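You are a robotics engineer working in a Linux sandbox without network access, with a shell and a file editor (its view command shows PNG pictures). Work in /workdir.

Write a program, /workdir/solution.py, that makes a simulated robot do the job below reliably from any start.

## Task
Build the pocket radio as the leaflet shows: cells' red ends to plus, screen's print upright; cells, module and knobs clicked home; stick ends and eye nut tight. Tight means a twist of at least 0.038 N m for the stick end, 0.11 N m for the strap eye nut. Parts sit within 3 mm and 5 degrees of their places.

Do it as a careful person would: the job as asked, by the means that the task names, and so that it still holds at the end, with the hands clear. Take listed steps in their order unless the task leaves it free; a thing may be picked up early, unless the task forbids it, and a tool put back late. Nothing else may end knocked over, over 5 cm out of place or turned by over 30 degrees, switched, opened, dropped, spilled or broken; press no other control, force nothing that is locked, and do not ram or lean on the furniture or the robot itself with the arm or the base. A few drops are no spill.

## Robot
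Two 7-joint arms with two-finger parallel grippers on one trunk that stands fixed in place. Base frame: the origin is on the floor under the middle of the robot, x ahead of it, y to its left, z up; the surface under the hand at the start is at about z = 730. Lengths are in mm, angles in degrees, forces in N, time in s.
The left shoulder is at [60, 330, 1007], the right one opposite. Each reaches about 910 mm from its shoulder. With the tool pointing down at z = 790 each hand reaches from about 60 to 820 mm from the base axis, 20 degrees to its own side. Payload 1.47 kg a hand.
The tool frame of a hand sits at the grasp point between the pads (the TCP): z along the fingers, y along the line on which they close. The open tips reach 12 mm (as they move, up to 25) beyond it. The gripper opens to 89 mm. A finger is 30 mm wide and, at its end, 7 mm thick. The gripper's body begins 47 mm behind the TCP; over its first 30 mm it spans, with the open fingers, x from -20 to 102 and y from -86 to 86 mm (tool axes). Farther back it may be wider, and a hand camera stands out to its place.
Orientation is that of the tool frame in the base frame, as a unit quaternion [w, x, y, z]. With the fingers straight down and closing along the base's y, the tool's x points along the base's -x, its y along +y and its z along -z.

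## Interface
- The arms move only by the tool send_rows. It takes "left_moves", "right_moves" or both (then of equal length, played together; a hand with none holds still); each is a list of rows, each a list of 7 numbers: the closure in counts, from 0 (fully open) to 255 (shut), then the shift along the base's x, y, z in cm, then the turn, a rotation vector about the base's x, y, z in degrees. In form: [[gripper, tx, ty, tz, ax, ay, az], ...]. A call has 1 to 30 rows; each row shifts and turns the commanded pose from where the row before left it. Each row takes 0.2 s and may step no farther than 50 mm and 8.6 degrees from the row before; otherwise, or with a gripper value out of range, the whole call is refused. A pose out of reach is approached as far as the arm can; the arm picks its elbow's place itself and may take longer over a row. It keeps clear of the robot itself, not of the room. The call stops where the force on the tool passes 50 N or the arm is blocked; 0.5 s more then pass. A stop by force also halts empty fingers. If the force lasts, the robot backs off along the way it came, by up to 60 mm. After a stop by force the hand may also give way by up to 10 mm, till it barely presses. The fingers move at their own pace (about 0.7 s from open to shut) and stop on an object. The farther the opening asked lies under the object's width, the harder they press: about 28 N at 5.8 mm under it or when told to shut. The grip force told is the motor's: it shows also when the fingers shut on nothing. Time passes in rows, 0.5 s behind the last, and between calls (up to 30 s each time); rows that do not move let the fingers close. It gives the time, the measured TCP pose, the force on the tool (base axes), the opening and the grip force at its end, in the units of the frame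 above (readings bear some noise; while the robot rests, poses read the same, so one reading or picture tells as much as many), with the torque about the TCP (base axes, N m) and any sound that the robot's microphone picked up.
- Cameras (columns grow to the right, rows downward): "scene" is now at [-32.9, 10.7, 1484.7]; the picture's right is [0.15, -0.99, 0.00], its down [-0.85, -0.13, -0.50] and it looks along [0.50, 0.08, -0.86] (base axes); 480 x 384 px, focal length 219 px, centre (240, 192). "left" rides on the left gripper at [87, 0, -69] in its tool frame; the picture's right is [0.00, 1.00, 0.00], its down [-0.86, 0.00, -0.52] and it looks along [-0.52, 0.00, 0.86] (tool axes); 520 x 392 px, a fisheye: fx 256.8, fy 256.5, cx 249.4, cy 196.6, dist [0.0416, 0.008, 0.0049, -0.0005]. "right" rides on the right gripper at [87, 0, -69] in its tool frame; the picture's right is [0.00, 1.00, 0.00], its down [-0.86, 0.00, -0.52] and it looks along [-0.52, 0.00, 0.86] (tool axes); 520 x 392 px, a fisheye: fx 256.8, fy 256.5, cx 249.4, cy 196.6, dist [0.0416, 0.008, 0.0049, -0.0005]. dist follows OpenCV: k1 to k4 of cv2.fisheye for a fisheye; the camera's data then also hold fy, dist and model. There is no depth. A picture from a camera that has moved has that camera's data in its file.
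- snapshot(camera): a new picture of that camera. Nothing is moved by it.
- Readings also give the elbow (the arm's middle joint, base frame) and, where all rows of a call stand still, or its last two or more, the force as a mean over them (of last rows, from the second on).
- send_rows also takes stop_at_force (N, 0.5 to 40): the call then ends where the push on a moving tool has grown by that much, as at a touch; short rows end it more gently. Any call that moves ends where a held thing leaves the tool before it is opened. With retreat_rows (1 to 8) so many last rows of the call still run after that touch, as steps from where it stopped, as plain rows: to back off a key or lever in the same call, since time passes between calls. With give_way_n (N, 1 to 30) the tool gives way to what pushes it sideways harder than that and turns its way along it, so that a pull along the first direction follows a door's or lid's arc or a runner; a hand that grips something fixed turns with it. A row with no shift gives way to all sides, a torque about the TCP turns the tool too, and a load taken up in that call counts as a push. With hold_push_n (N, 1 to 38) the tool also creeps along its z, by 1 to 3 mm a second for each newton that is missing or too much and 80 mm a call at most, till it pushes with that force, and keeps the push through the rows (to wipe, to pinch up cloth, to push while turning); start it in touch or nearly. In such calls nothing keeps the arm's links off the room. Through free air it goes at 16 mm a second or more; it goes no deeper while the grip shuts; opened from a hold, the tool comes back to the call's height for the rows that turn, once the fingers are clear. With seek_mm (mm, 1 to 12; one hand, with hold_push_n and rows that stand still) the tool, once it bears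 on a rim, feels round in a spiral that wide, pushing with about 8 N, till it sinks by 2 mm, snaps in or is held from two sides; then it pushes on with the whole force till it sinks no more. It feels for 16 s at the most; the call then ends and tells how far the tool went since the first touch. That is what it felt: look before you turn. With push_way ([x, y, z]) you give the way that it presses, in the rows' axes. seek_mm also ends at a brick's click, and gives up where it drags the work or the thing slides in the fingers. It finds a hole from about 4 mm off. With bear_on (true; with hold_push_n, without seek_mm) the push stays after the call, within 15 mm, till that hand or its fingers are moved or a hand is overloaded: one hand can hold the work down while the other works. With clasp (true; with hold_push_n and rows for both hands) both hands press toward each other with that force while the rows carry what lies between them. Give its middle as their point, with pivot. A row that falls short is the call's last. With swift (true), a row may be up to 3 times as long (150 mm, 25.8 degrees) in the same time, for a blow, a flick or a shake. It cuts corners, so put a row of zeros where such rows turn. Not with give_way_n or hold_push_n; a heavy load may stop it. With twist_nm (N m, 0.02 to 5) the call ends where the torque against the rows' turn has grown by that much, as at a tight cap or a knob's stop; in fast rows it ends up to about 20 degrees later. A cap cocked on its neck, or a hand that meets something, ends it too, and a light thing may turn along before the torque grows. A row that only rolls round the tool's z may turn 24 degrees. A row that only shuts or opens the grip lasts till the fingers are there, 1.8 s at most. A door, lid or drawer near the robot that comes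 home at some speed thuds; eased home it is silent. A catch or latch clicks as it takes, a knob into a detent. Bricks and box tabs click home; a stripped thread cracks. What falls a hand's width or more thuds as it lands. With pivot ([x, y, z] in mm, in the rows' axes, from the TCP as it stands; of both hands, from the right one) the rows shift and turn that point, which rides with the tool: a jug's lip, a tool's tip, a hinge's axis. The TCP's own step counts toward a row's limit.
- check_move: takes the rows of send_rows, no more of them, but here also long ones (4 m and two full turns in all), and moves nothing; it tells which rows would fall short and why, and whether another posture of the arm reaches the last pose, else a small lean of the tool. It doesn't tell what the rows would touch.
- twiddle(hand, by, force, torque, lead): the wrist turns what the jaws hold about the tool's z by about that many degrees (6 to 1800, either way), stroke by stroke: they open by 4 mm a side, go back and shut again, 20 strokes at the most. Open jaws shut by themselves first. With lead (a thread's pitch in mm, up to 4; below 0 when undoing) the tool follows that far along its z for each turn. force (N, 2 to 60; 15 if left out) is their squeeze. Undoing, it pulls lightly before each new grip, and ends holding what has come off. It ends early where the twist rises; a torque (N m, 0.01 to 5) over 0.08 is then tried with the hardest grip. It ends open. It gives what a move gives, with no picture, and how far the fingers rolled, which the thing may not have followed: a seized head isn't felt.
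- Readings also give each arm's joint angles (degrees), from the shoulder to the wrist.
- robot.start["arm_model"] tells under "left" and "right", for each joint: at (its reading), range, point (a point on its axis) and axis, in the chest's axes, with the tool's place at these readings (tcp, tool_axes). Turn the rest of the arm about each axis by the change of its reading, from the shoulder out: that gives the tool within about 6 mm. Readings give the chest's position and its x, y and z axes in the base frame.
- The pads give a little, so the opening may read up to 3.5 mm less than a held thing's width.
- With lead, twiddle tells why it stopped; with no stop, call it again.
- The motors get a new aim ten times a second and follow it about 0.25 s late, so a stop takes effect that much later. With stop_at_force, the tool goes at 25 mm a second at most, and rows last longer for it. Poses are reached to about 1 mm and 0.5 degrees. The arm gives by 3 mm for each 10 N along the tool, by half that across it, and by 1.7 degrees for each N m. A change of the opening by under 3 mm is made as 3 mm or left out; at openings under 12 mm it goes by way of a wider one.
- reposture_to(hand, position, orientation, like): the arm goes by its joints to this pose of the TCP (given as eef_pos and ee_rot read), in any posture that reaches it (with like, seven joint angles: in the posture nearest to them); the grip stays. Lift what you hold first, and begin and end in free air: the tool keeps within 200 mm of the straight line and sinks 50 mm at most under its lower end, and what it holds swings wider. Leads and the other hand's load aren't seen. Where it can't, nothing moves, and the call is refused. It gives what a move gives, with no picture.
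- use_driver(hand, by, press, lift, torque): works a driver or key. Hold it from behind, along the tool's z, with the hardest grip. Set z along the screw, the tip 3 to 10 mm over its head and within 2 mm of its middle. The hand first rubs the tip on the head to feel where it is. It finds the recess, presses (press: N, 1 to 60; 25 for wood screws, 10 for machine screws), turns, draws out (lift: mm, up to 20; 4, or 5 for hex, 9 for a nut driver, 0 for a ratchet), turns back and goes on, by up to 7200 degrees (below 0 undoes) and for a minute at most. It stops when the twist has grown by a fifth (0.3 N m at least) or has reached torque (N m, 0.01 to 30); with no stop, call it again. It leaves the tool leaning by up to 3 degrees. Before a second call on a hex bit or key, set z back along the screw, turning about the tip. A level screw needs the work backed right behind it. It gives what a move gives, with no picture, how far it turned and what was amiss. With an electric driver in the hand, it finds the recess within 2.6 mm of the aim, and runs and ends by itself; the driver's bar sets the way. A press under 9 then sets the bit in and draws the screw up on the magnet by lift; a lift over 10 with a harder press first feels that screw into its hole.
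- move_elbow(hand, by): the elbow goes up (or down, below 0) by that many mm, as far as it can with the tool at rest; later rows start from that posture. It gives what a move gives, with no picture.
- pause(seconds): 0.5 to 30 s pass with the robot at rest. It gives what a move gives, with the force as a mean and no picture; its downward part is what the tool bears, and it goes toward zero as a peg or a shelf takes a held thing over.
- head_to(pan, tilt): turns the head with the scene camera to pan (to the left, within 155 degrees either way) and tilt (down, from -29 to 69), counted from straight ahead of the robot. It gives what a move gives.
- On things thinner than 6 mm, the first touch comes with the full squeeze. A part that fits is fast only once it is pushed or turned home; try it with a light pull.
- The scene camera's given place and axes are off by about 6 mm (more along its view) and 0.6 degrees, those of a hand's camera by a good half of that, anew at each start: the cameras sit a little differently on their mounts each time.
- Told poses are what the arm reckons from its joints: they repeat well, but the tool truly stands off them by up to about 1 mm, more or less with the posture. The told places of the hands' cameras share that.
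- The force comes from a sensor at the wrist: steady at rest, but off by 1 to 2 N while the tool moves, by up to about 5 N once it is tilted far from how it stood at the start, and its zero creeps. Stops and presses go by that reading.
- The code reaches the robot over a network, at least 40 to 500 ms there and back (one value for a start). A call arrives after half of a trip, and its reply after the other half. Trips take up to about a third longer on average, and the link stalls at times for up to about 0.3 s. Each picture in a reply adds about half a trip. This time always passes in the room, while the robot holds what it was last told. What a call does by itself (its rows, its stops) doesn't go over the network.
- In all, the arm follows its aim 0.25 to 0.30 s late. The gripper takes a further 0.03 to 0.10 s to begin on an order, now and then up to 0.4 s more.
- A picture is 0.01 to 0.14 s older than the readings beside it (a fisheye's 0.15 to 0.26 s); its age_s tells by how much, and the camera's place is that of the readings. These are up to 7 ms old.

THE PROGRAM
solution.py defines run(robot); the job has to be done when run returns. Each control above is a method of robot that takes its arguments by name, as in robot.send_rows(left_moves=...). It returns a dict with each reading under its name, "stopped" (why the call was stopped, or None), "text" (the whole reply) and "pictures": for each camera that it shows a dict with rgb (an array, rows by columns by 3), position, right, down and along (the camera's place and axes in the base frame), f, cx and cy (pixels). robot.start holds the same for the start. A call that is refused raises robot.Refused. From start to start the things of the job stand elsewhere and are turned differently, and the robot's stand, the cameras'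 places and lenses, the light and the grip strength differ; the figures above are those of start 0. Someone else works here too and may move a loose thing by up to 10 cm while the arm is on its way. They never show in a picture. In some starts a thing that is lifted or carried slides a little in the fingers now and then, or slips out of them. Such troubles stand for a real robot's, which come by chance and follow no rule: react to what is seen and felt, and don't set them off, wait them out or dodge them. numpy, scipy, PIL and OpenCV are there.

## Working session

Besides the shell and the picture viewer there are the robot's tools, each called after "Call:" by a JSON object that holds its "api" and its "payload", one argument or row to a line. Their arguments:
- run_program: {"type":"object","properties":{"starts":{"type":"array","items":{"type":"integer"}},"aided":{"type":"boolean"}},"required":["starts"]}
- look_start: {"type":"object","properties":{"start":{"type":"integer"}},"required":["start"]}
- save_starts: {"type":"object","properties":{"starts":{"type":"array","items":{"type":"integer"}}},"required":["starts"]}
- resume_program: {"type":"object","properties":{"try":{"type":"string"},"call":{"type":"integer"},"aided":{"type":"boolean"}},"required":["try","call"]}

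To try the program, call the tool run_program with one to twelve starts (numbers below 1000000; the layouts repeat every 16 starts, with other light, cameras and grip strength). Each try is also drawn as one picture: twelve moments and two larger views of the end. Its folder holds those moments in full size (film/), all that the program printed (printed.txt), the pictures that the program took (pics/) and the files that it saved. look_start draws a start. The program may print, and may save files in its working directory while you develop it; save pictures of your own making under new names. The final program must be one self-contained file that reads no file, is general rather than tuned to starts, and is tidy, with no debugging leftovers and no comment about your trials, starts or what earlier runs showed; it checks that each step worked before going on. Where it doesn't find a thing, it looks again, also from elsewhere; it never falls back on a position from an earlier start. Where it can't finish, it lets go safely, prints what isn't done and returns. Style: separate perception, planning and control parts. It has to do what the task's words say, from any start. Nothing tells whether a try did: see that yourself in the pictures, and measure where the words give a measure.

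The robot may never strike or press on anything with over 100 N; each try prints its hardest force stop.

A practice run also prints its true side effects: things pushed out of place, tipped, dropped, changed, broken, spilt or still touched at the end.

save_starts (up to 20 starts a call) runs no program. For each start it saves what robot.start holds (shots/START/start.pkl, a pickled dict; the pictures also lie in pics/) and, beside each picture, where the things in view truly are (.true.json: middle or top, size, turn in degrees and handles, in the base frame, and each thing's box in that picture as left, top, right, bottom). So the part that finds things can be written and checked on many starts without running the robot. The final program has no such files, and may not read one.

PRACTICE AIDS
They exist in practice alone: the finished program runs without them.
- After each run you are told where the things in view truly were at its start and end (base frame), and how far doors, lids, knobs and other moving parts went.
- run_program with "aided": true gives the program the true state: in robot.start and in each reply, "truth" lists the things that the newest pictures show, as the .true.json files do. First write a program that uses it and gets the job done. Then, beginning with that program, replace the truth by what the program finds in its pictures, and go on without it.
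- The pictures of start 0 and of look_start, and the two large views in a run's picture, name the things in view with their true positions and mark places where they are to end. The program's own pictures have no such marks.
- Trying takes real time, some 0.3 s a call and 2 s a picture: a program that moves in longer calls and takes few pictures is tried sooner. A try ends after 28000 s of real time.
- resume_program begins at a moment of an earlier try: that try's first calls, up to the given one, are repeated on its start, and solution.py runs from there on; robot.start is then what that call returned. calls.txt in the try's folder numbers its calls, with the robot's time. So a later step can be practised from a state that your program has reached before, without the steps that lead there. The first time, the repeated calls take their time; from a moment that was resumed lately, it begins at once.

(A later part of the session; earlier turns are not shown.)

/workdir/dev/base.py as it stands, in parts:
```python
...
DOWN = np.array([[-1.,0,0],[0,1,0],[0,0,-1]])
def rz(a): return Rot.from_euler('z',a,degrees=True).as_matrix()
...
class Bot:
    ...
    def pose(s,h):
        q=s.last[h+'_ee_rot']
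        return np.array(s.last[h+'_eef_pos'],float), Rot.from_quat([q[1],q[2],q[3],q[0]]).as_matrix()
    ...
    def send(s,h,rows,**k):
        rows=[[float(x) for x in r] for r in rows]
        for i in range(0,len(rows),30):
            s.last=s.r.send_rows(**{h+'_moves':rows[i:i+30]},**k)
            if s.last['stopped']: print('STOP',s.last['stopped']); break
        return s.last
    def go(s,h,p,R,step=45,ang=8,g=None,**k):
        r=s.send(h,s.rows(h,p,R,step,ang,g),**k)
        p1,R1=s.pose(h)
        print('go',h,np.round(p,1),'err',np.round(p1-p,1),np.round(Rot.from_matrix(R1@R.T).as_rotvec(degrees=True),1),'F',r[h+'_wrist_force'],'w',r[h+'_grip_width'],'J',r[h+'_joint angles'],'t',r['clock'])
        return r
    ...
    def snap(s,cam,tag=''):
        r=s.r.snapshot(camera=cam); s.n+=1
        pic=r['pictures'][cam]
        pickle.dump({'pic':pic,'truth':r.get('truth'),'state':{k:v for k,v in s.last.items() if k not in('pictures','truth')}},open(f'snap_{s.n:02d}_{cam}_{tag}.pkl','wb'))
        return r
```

View /workdir/runs/003_start0/film.png

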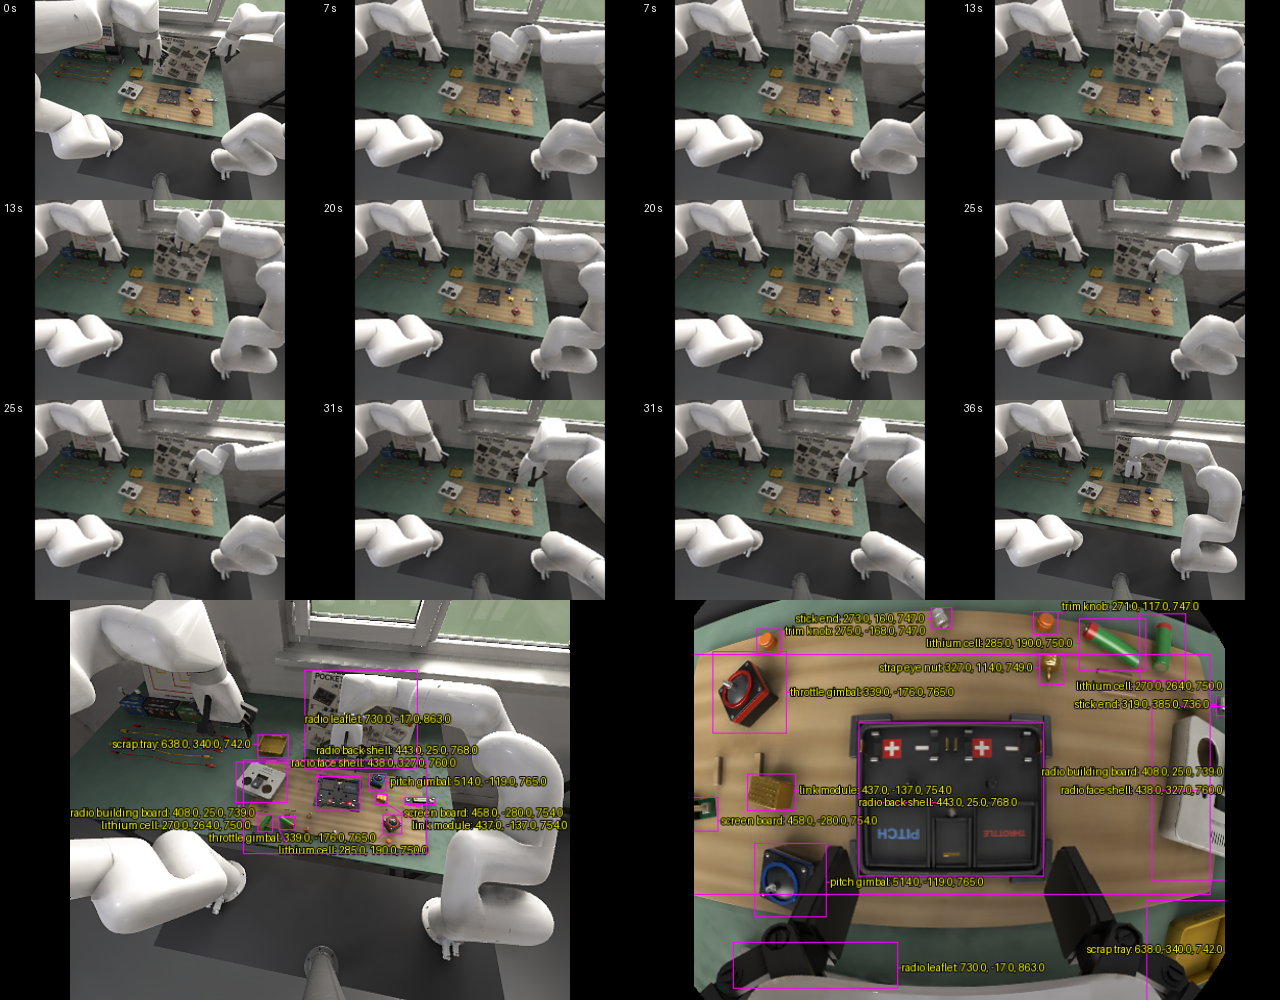

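```bash
cd /workdir && cat > dev/vis.py <<'EOF'
import numpy as np, cv2, pickle, glob
def project(pic,P):
    P=np.asarray(P,float); d=P-np.asarray(pic['position'])
    x=d@np.asarray(pic['right']); y=d@np.asarray(pic['down']); z=d@np.asarray(pic['along'])
    if 'dist' in pic:
        r=np.hypot(x,y)+1e-9; th=np.arctan2(r,z); k=pic['dist']; t2=th*th
        td=th*(1+t2*(k[0]+t2*(k[1]+t2*(k[2]+t2*k[3]))))
        return np.stack([pic['cx']+pic['f']*td*x/r,pic['cy']+pic['fy']*td*y/r],-1)
    return np.stack([pic['cx']+pic['f']*x/z,pic['cy']+pic['f']*y/z],-1)
def plane_view(pic,c,u,v,w,h,s):
    a=(np.arange(int(w*s))-w*s/2+.5)/s; b=(np.arange(int(h*s))-h*s/2+.5)/s
    P=np.asarray(c)+a[None,:,None]*np.asarray(u)+b[:,None,None]*np.asarray(v)
    uv=project(pic,P).astype(np.float32)
    return cv2.remap(pic['rgb'],uv[...,0],uv[...,1],cv2.INTER_CUBIC)
def save(n,im): cv2.imwrite(n,np.ascontiguousarray(im[...,::-1]))
def load(f): return pickle.load(open(f,'rb'))
EOF
python3 -c "
import sys; sys.path.insert(0,'dev')
from vis import *; from base import *
fs=sorted(glob.glob('runs/003_start0/snap*'))
c0=np.array([700,-14,863.]); n=rz(-6)@np.array([-.89,0,.45]); u=rz(-6)@np.array([.45,0,.89]); l=rz(-6)@np.array([0,1.,0])
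p=load(fs[0])['pic']; save('pics/leaf_all.png',plane_view(p,c0,-l,-u,460,330,2.6))
ims=[]
k=1
for v in (85,0,-60):
  for w in (-130,0,130):
    p=load(fs[k])['pic']; k+=1
    ims.append(plane_view(p,c0+u*(v-5)+l*w,-l,-u,170,130,3.4))
save('pics/leaf_9.png',np.vstack([np.hstack(ims[i*3:i*3+3][::-1]) for i in range(3)]))
"
```

```text
(no output)
```

View /workdir/pics/leaf_all.png

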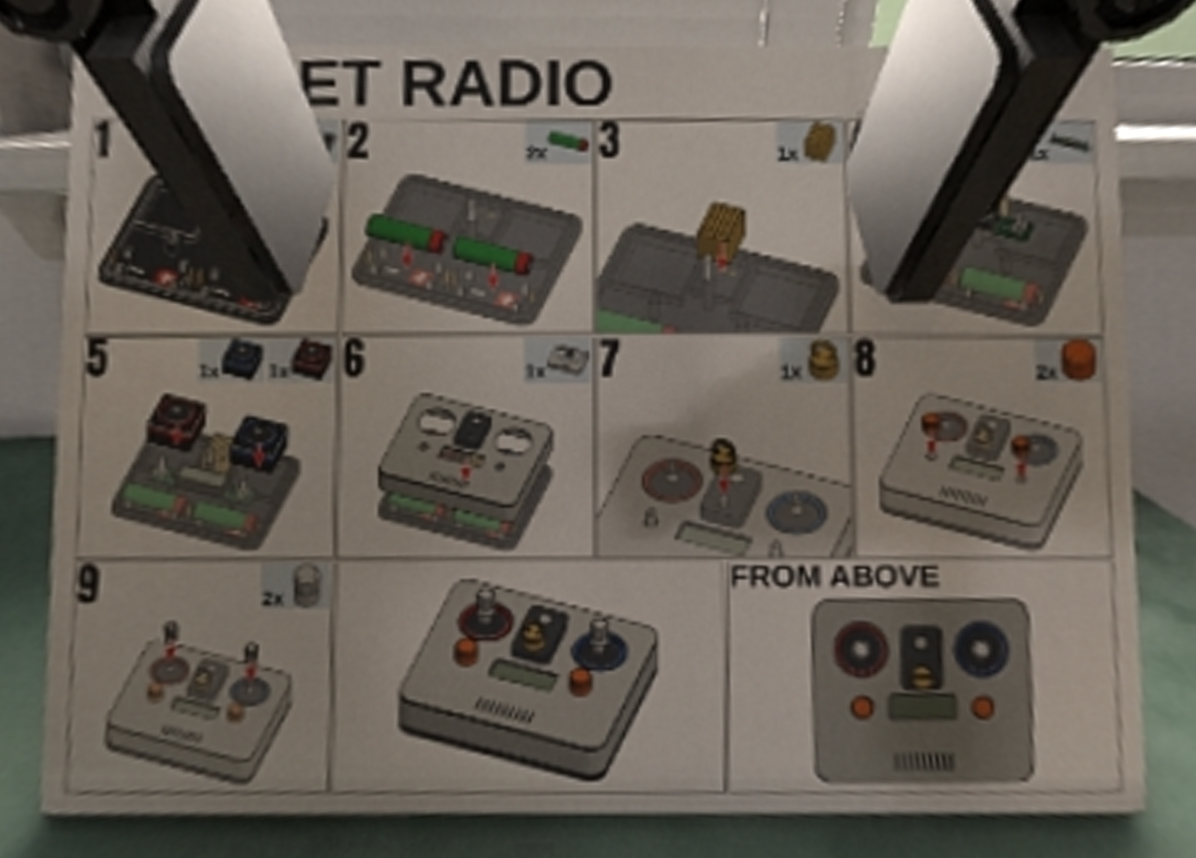

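View /workdir/pics/leaf_9.png

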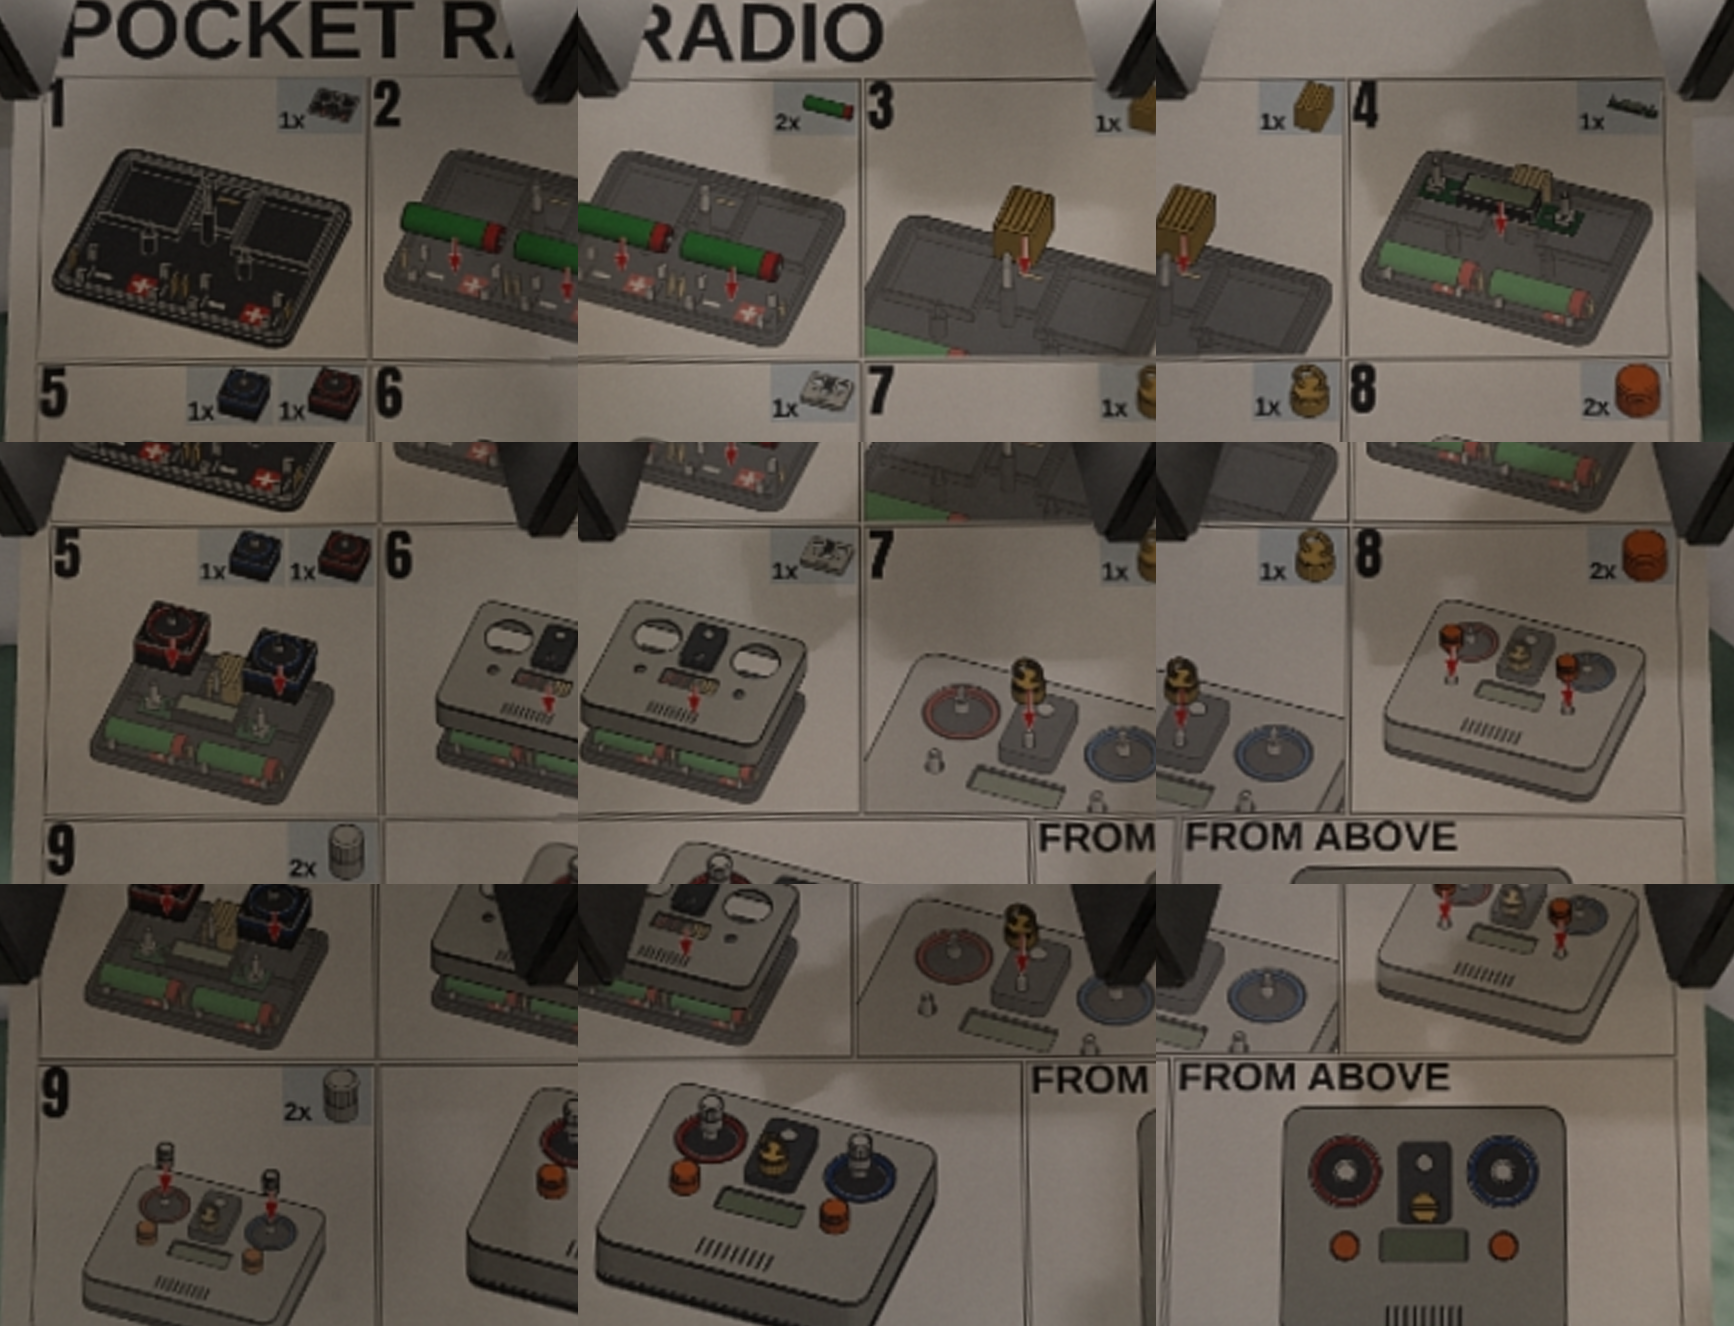

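```bash
cd /workdir && cat > dev/kin.py <<'EOF'
class Arm:
    def __init__(s,m,chest):
        s.q0=np.array(m['at']); s.rng=np.array(m['range']); s.pt=np.array(m['point'])+chest; s.ax=np.array(m['axis']); s.ax/=np.linalg.norm(s.ax,axis=1)[:,None]
        s.tcp=np.array(m['tcp'])+chest; s.R0=np.array(m['tool_axes']).T
    def fk(s,q):
        R=np.eye(3); t=np.zeros(3); P=[]; A=[]
        Rs=Rot.from_rotvec(s.ax*np.radians(q-s.q0)[:,None]).as_matrix()
        for i in range(7):
            P.append(R@s.pt[i]+t); A.append(R@s.ax[i])
            t=t+R@(s.pt[i]-Rs[i]@s.pt[i]); R=R@Rs[i]
        return R@s.tcp+t,R@s.R0,np.array(P),np.array(A)
    def ik(s,p,R,q,qref=None):
        q=np.array(q,float); qref=q.copy() if qref is None else np.array(qref,float)
        for it in range(80):
            p1,R1,P,A=s.fk(q)
            e=np.r_[(p-p1)/300,Rot.from_matrix(R@R1.T).as_rotvec()]
            J=np.r_[np.cross(A,p1-P).T/300,A.T]
            Ji=J.T@np.linalg.inv(J@J.T+1e-3*np.eye(6))
            dq=Ji@e
            if it<60: dq=dq+(np.eye(7)-Ji@J)@np.radians(qref-q)*.2
            dq=np.degrees(dq); dq*=min(1,20/(np.abs(dq).max()+1e-9))
            q=np.clip(q+dq,s.rng[:,0]+3,s.rng[:,1]-3)
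        return q,np.linalg.norm(e)
EOF
cat dev/base.py dev/kin.py > solution.py; cat >> solution.py <<'EOF'
def run(robot):
    b=Bot(robot)
    T=robot.start['truth']
    print(type(T), T if not isinstance(T,list) else T[0])
    things=T if isinstance(T,list) else T['things']
    def turn(h,p,R,via):
        for Rv in via: b.go(h,p,Rv)
    b.go('left',[400,430,1000],DOWN)
    b.go('right',[400,-330,1000],DOWN)
    seen=set()
    for h in ('right','left'):
        sg=1 if h=='right' else -1
        todo=[t for t in things if t['name'] in ('screen board','throttle gimbal','pitch gimbal','radio face shell','lithium cell','link module','stick end','trim knob','strap eye nut','radio back shell') and (t['centre'][1]<50)==(h=='right')]
        for yaw in (0,90,180,270):
            p,_=b.pose(h); 
            b.go(h,[400,-200*sg,900],rz(max(0,yaw-90))@DOWN)
            b.go(h,[400,-200*sg,900],rz(yaw)@DOWN)
            for t in todo:
                if (t['name'],t['centre'][0]) in [('lithium cell',270),('trim knob',275),('stick end',319)]: continue
                c=np.array(t['centre']); R=rz(yaw)@DOWN
                zt=max(t['foot_top_z'][1],770)+28
                if t['name']=='radio back shell': zt=815
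                p=c-rz(yaw)@np.array([-30 if yaw%180==0 else 10,0,0]); p[2]=zt
                p0,_=b.pose(h)
                rows=b.rows(h,[p0[0],p0[1],840],R); b.send(h,rows)
                b.go(h,[p[0],p[1],840],R)
                b.go(h,p,R); b.snap(h,t['name'].replace(' ','')+str(yaw))
            p0,_=b.pose(h); b.go(h,[p0[0],p0[1],900],R)
        b.go(h,[400,-400*sg,1000],rz(180)@DOWN)
EOF
```

```text
(no output)
```

Call:
{"api": "run_program", "payload": {
  "starts": [0],
  "aided": true
}}

```text
start 0: the program ran to its end; ended at 194 s after 188 calls; force stops 0; side effects: none; picture: runs/004_start0/film.png
truly, at the start (base frame, mm): screen board middle [458.0, -280.0, 754.0], turned 98.0 degrees; throttle gimbal middle [339.0, -176.0, 765.0], turned 37.0 degrees; pitch gimbal middle [514.0, -119.0, 765.0], turned -16.0 degrees; radio face shell middle [438.0, 327.0, 760.0], turned 75.0 degrees; lithium cell middle [285.0, 190.0, 750.0], turned -115.0 degrees; lithium cell middle [270.0, 264.0, 750.0], turned 158.0 degrees; link module middle [437.0, -137.0, 754.0], turned -14.0 degrees; stick end middle [319.0, 385.0, 736.0], turned -107.0 degrees; trim knob middle [271.0, 117.0, 747.0], turned 38.0 degrees; stick end middle [273.0, 16.0, 747.0], turned 111.0 degrees; trim knob middle [275.0, -168.0, 747.0], turned 173.0 degrees; strap eye nut middle [327.0, 114.0, 749.0], turned -104.0 degrees; radio leaflet middle [730.0, -17.0, 863.0], turned -96.0 degrees; radio back shell middle [443.0, 25.0, 768.0], turned -90.0 degrees; radio building board middle [408.0, 25.0, 739.0], turned -90.0 degrees; scrap tray middle [638.0, 340.0, 742.0], turned -90.0 degrees
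truly, at the end (base frame, mm): screen board middle [458.0, -280.0, 754.0], turned 98.0 degrees; throttle gimbal middle [339.0, -176.0, 765.0], turned 37.0 degrees; pitch gimbal middle [514.0, -119.0, 765.0], turned -16.0 degrees; radio face shell middle [438.0, 327.0, 760.0], turned 75.0 degrees; lithium cell middle [285.0, 190.0, 750.0], turned -115.0 degrees; lithium cell middle [270.0, 264.0, 750.0], turned 158.0 degrees; link module middle [437.0, -137.0, 754.0], turned -14.0 degrees; stick end middle [319.0, 385.0, 736.0], turned -107.0 degrees; trim knob middle [271.0, 117.0, 747.0], turned 38.0 degrees; stick end middle [273.0, 16.0, 747.0], turned 111.0 degrees; trim knob middle [275.0, -168.0, 747.0], turned 173.0 degrees; strap eye nut middle [327.0, 114.0, 749.0], turned -104.0 degrees; scrap tray middle [638.0, 340.0, 742.0], turned -90.0 degrees
J [45.8, -26.8, -13.7, 173.9, -11.0, 33.1, 42.6] t 162.6
go left [241. 117. 840.] err [ 0.9  0.1 -0.4] [ 0.   0.3 -0.2] F [-0.3, 0.2, 0.2] w 88.8 J [53.7, -25.5, -4.8, 164.4, -2.8, 41.3, 51.3] t 165.0
go left [241. 117. 798.] err [-0.9  0.5  0.2] [ 0.2 -0.  -0.1] F [-0.2, 0.1, 0.4] w 88.8 J [53.5, -17.0, -4.4, 166.8, -2.7, 30.4, 51.6] t 165.9
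go left [297. 114. 840.] err [ 1.   0.1 -0.5] [ 0.1  0.1 -0.1] F [-0.4, -0.1, 0.1] w 88.8 J [52.3, -16.3, -10.6, 156.8, -4.7, 39.4, 45.7] t 168.1
go left [297. 114. 798.] err [-1.3  0.7 -0.2] [0.  0.3 0.5] F [-0.5, 0.1, 0.1] w 88.8 J [52.6, -8.7, -10.9, 159.0, -2.7, 29.9, 44.6] t 169.0
go left [295.7 114.7 900. ] err [ 0.4 -0.4 -0.1] [-0.1 -0.2 -0.1] F [-0.4, 0.2, 0.1] w 88.8 J [52.8, -25.2, -10.2, 152.5, -5.6, 52.2, 46.9] t 170.5
go left [400 200 900] err [-0.1  0.6  0.7] [-0.1  0.  -0.1] F [-0.7, 0.4, -0.1] w 88.8 J [44.5, -16.6, -23.1, 144.3, -8.2, 51.3, 27.3] t 171.8
go left [400 200 900] err [ 0.2 -0.3 -0.2] [0.  0.  0.1] F [-0.3, 0.2, 0.2] w 88.8 J [33.5, -15.5, -12.3, 144.4, -4.2, 50.7, 114.5] t 174.9
go left [438. 337. 840.] err [0.  0.6 0.2] [-0.2  0.   0. ] F [0.0, 0.1, 0.2] w 88.8 J [22.6, -5.7, -23.9, 146.0, -3.5, 39.3, 91.4] t 177.5
go left [438. 337. 807.] err [-0.2  0.  -0.6] [-0.1  0.1  0. ] F [-0.8, -0.2, -0.1] w 88.8 J [22.8, 0.0, -23.8, 147.4, 0.0, 32.7, 89.0] t 178.4
go left [285. 200. 840.] err [0.4 0.2 0.2] [-0.  -0.2  0.1] F [-0.1, 0.1, 0.1] w 88.8 J [33.7, -31.1, -4.4, 168.1, -3.4, 42.9, 122.6] t 181.5
go left [285. 200. 798.] err [-0.7  0.4 -0.3] [0.1 0.2 0.1] F [-0.1, -0.3, 0.5] w 88.8 J [33.5, -21.6, -4.3, 170.6, -3.0, 31.1, 122.1] t 182.4
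go left [271. 127. 840.] err [ 0.7 -0.7 -0.8] [ 0.2 -0.   0.1] F [-0.1, 0.0, 0.1] w 88.8 J [41.1, -22.2, 3.1, 162.0, 1.6, 40.2, 132.9] t 184.8
go left [271. 127. 798.] err [-0.1 -0.3  0.9] [ 0.2 -0.   0.1] F [0.0, -0.3, 0.5] w 88.8 J [40.5, -14.2, 3.9, 164.1, 1.6, 30.2, 133.0] t 185.7
go left [327. 124. 840.] err [-0.2  0.3 -0.6] [ 0.4  0.2 -0.2] F [-0.5, 0.1, -0.3] w 88.8 J [36.6, -12.6, 1.1, 153.7, 0.2, 39.4, 127.4] t 188.0
go left [327. 124. 798.] err [-0.3  0.4  0.3] [-0.1  0.1 -0.2] F [-0.3, 0.2, 0.0] w 88.8 J [36.2, -5.6, 1.4, 155.8, 0.7, 29.8, 127.0] t 189.1
go left [326.7 124.4 900. ] err [-0.3  0.1  0.1] [-0.2 -0.1  0. ] F [-0.4, 0.0, 0.2] w 88.8 J [39.2, -21.1, -1.6, 149.6, -0.5, 51.2, 128.0] t 190.5
go left [ 400  400 1000] err [ 0.   0.7 -0.4] [-0.  -0.1  0. ] F [-0.4, -0.2, -0.4] w 88.8 J [41.1, -36.2, -42.8, 134.5, -24.6, 75.1, 11.1] t 193.6
```

```bash
cd /workdir; head -1 runs/004_start0/printed.txt; ls runs/004_start0/*.pkl | tr '\n' ' '; cat >> dev/vis.py <<'EOF'
def virt(pic,c,size,px=440,gamma=0.7):
    """virtual pinhole view toward point c, upright, size mm across at c"""
    c=np.asarray(c,float); a=c-pic['position']; a/=np.linalg.norm(a)
    r=np.cross(a,[0,0,1.]); 
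    if np.linalg.norm(r)<0.1: r=-np.asarray(pic['right'])
    r=r-a*(a@r); r/=np.linalg.norm(r); d=np.cross(a,r)
    im=plane_view(pic,c,r,d,size,size,(px+.01)/size)
    return (255*(im/255.)**gamma).astype(np.uint8)
def grid(ims,n):
    ims=list(ims)
    while len(ims)%n: ims.append(np.zeros_like(ims[0]))
    return np.vstack([np.hstack(ims[i:i+n]) for i in range(0,len(ims),n)])
EOF
python3 -c "
import sys; sys.path.insert(0,'dev')
from vis import *
fs=sorted(glob.glob('runs/004_start0/snap*'))
C={'screenboard':([458,-280,754],125),'throttlegimbal':([339,-176,765],80),'pitchgimbal':([514,-119,765],80),'linkmodule':([437,-137,754],60),'stickend':([273,16,747],36),'radiobackshell':([443,25,752],190),'radiofaceshell':([438,327,765],210),'lithiumcell':([285,190,750],85),'trimknob':([271,117,747],36),'strapeyenut':([327,114,749],40)}
def row(n,px=440):
    return [virt(load(f)['pic'],C[n][0],C[n][1],px) for f in fs if n in f]
save('pics/a.png',grid(row('screenboard',400)+row('linkmodule',400)+row('throttlegimbal',400),4))
save('pics/b.png',grid(row('stickend',400)+row('trimknob',400)+row('strapeyenut',400),4))
save('pics/c.png',grid(row('radiobackshell',760),2))
save('pics/d.png',grid(row('radiofaceshell',400)+row('lithiumcell',400)+row('pitchgimbal',400),4))
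"
```

```text
<class 'list'> {'name': 'screen board', 'centre': [458.0, -280.0, 754.0], 'size': [108.0, 22.0, 26.0], 'yaw': 98.0, 'tilt': 0, 'foot_top_z': [741.0, 767.0]}
runs/004_start0/snap_01_right_screenboard0.pkl runs/004_start0/snap_02_right_throttlegimbal0.pkl runs/004_start0/snap_03_right_pitchgimbal0.pkl runs/004_start0/snap_04_right_linkmodule0.pkl runs/004_start0/snap_05_right_stickend0.pkl runs/004_start0/snap_06_right_radiobackshell0.pkl runs/004_start0/snap_07_right_screenboard90.pkl runs/004_start0/snap_08_right_throttlegimbal90.pkl runs/004_start0/snap_09_right_pitchgimbal90.pkl runs/004_start0/snap_10_right_linkmodule90.pkl runs/004_start0/snap_11_right_stickend90.pkl runs/004_start0/snap_12_right_radiobackshell90.pkl runs/004_start0/snap_13_right_screenboard180.pkl runs/004_start0/snap_14_right_throttlegimbal180.pkl runs/004_start0/snap_15_right_pitchgimbal180.pkl runs/004_start0/snap_16_right_linkmodule180.pkl runs/004_start0/snap_17_right_stickend180.pkl runs/004_start0/snap_18_right_radiobackshell180.pkl runs/004_start0/snap_19_right_screenboard270.pkl runs/004_start0/snap_20_right_throttlegimbal270.pkl runs/004_start0/snap_21_right_pitchgimbal270.pkl runs/004_start0/snap_22_right_linkmodule270.pkl runs/004_start0/snap_23_right_stickend270.pkl runs/004_start0/snap_24_right_radiobackshell270.pkl runs/004_start0/snap_25_left_radiofaceshell0.pkl runs/004_start0/snap_26_left_lithiumcell0.pkl runs/004_start0/snap_27_left_trimknob0.pkl runs/004_start0/snap_28_left_strapeyenut0.pkl runs/004_start0/snap_29_left_radiofaceshell90.pkl runs/004_start0/snap_30_left_lithiumcell90.pkl runs/004_start0/snap_31_left_trimknob90.pkl runs/004_start0/snap_32_left_strapeyenut90.pkl runs/004_start0/snap_33_left_radiofaceshell180.pkl runs/004_start0/snap_34_left_lithiumcell180.pkl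 runs/004_start0/snap_35_left_trimknob180.pkl runs/004_start0/snap_36_left_strapeyenut180.pkl runs/004_start0/snap_37_left_radiofaceshell270.pkl runs/004_start0/snap_38_left_lithiumcell270.pkl runs/004_start0/snap_39_left_trimknob270.pkl runs/004_start0/snap_40_left_strapeyenut270.pkl 
```

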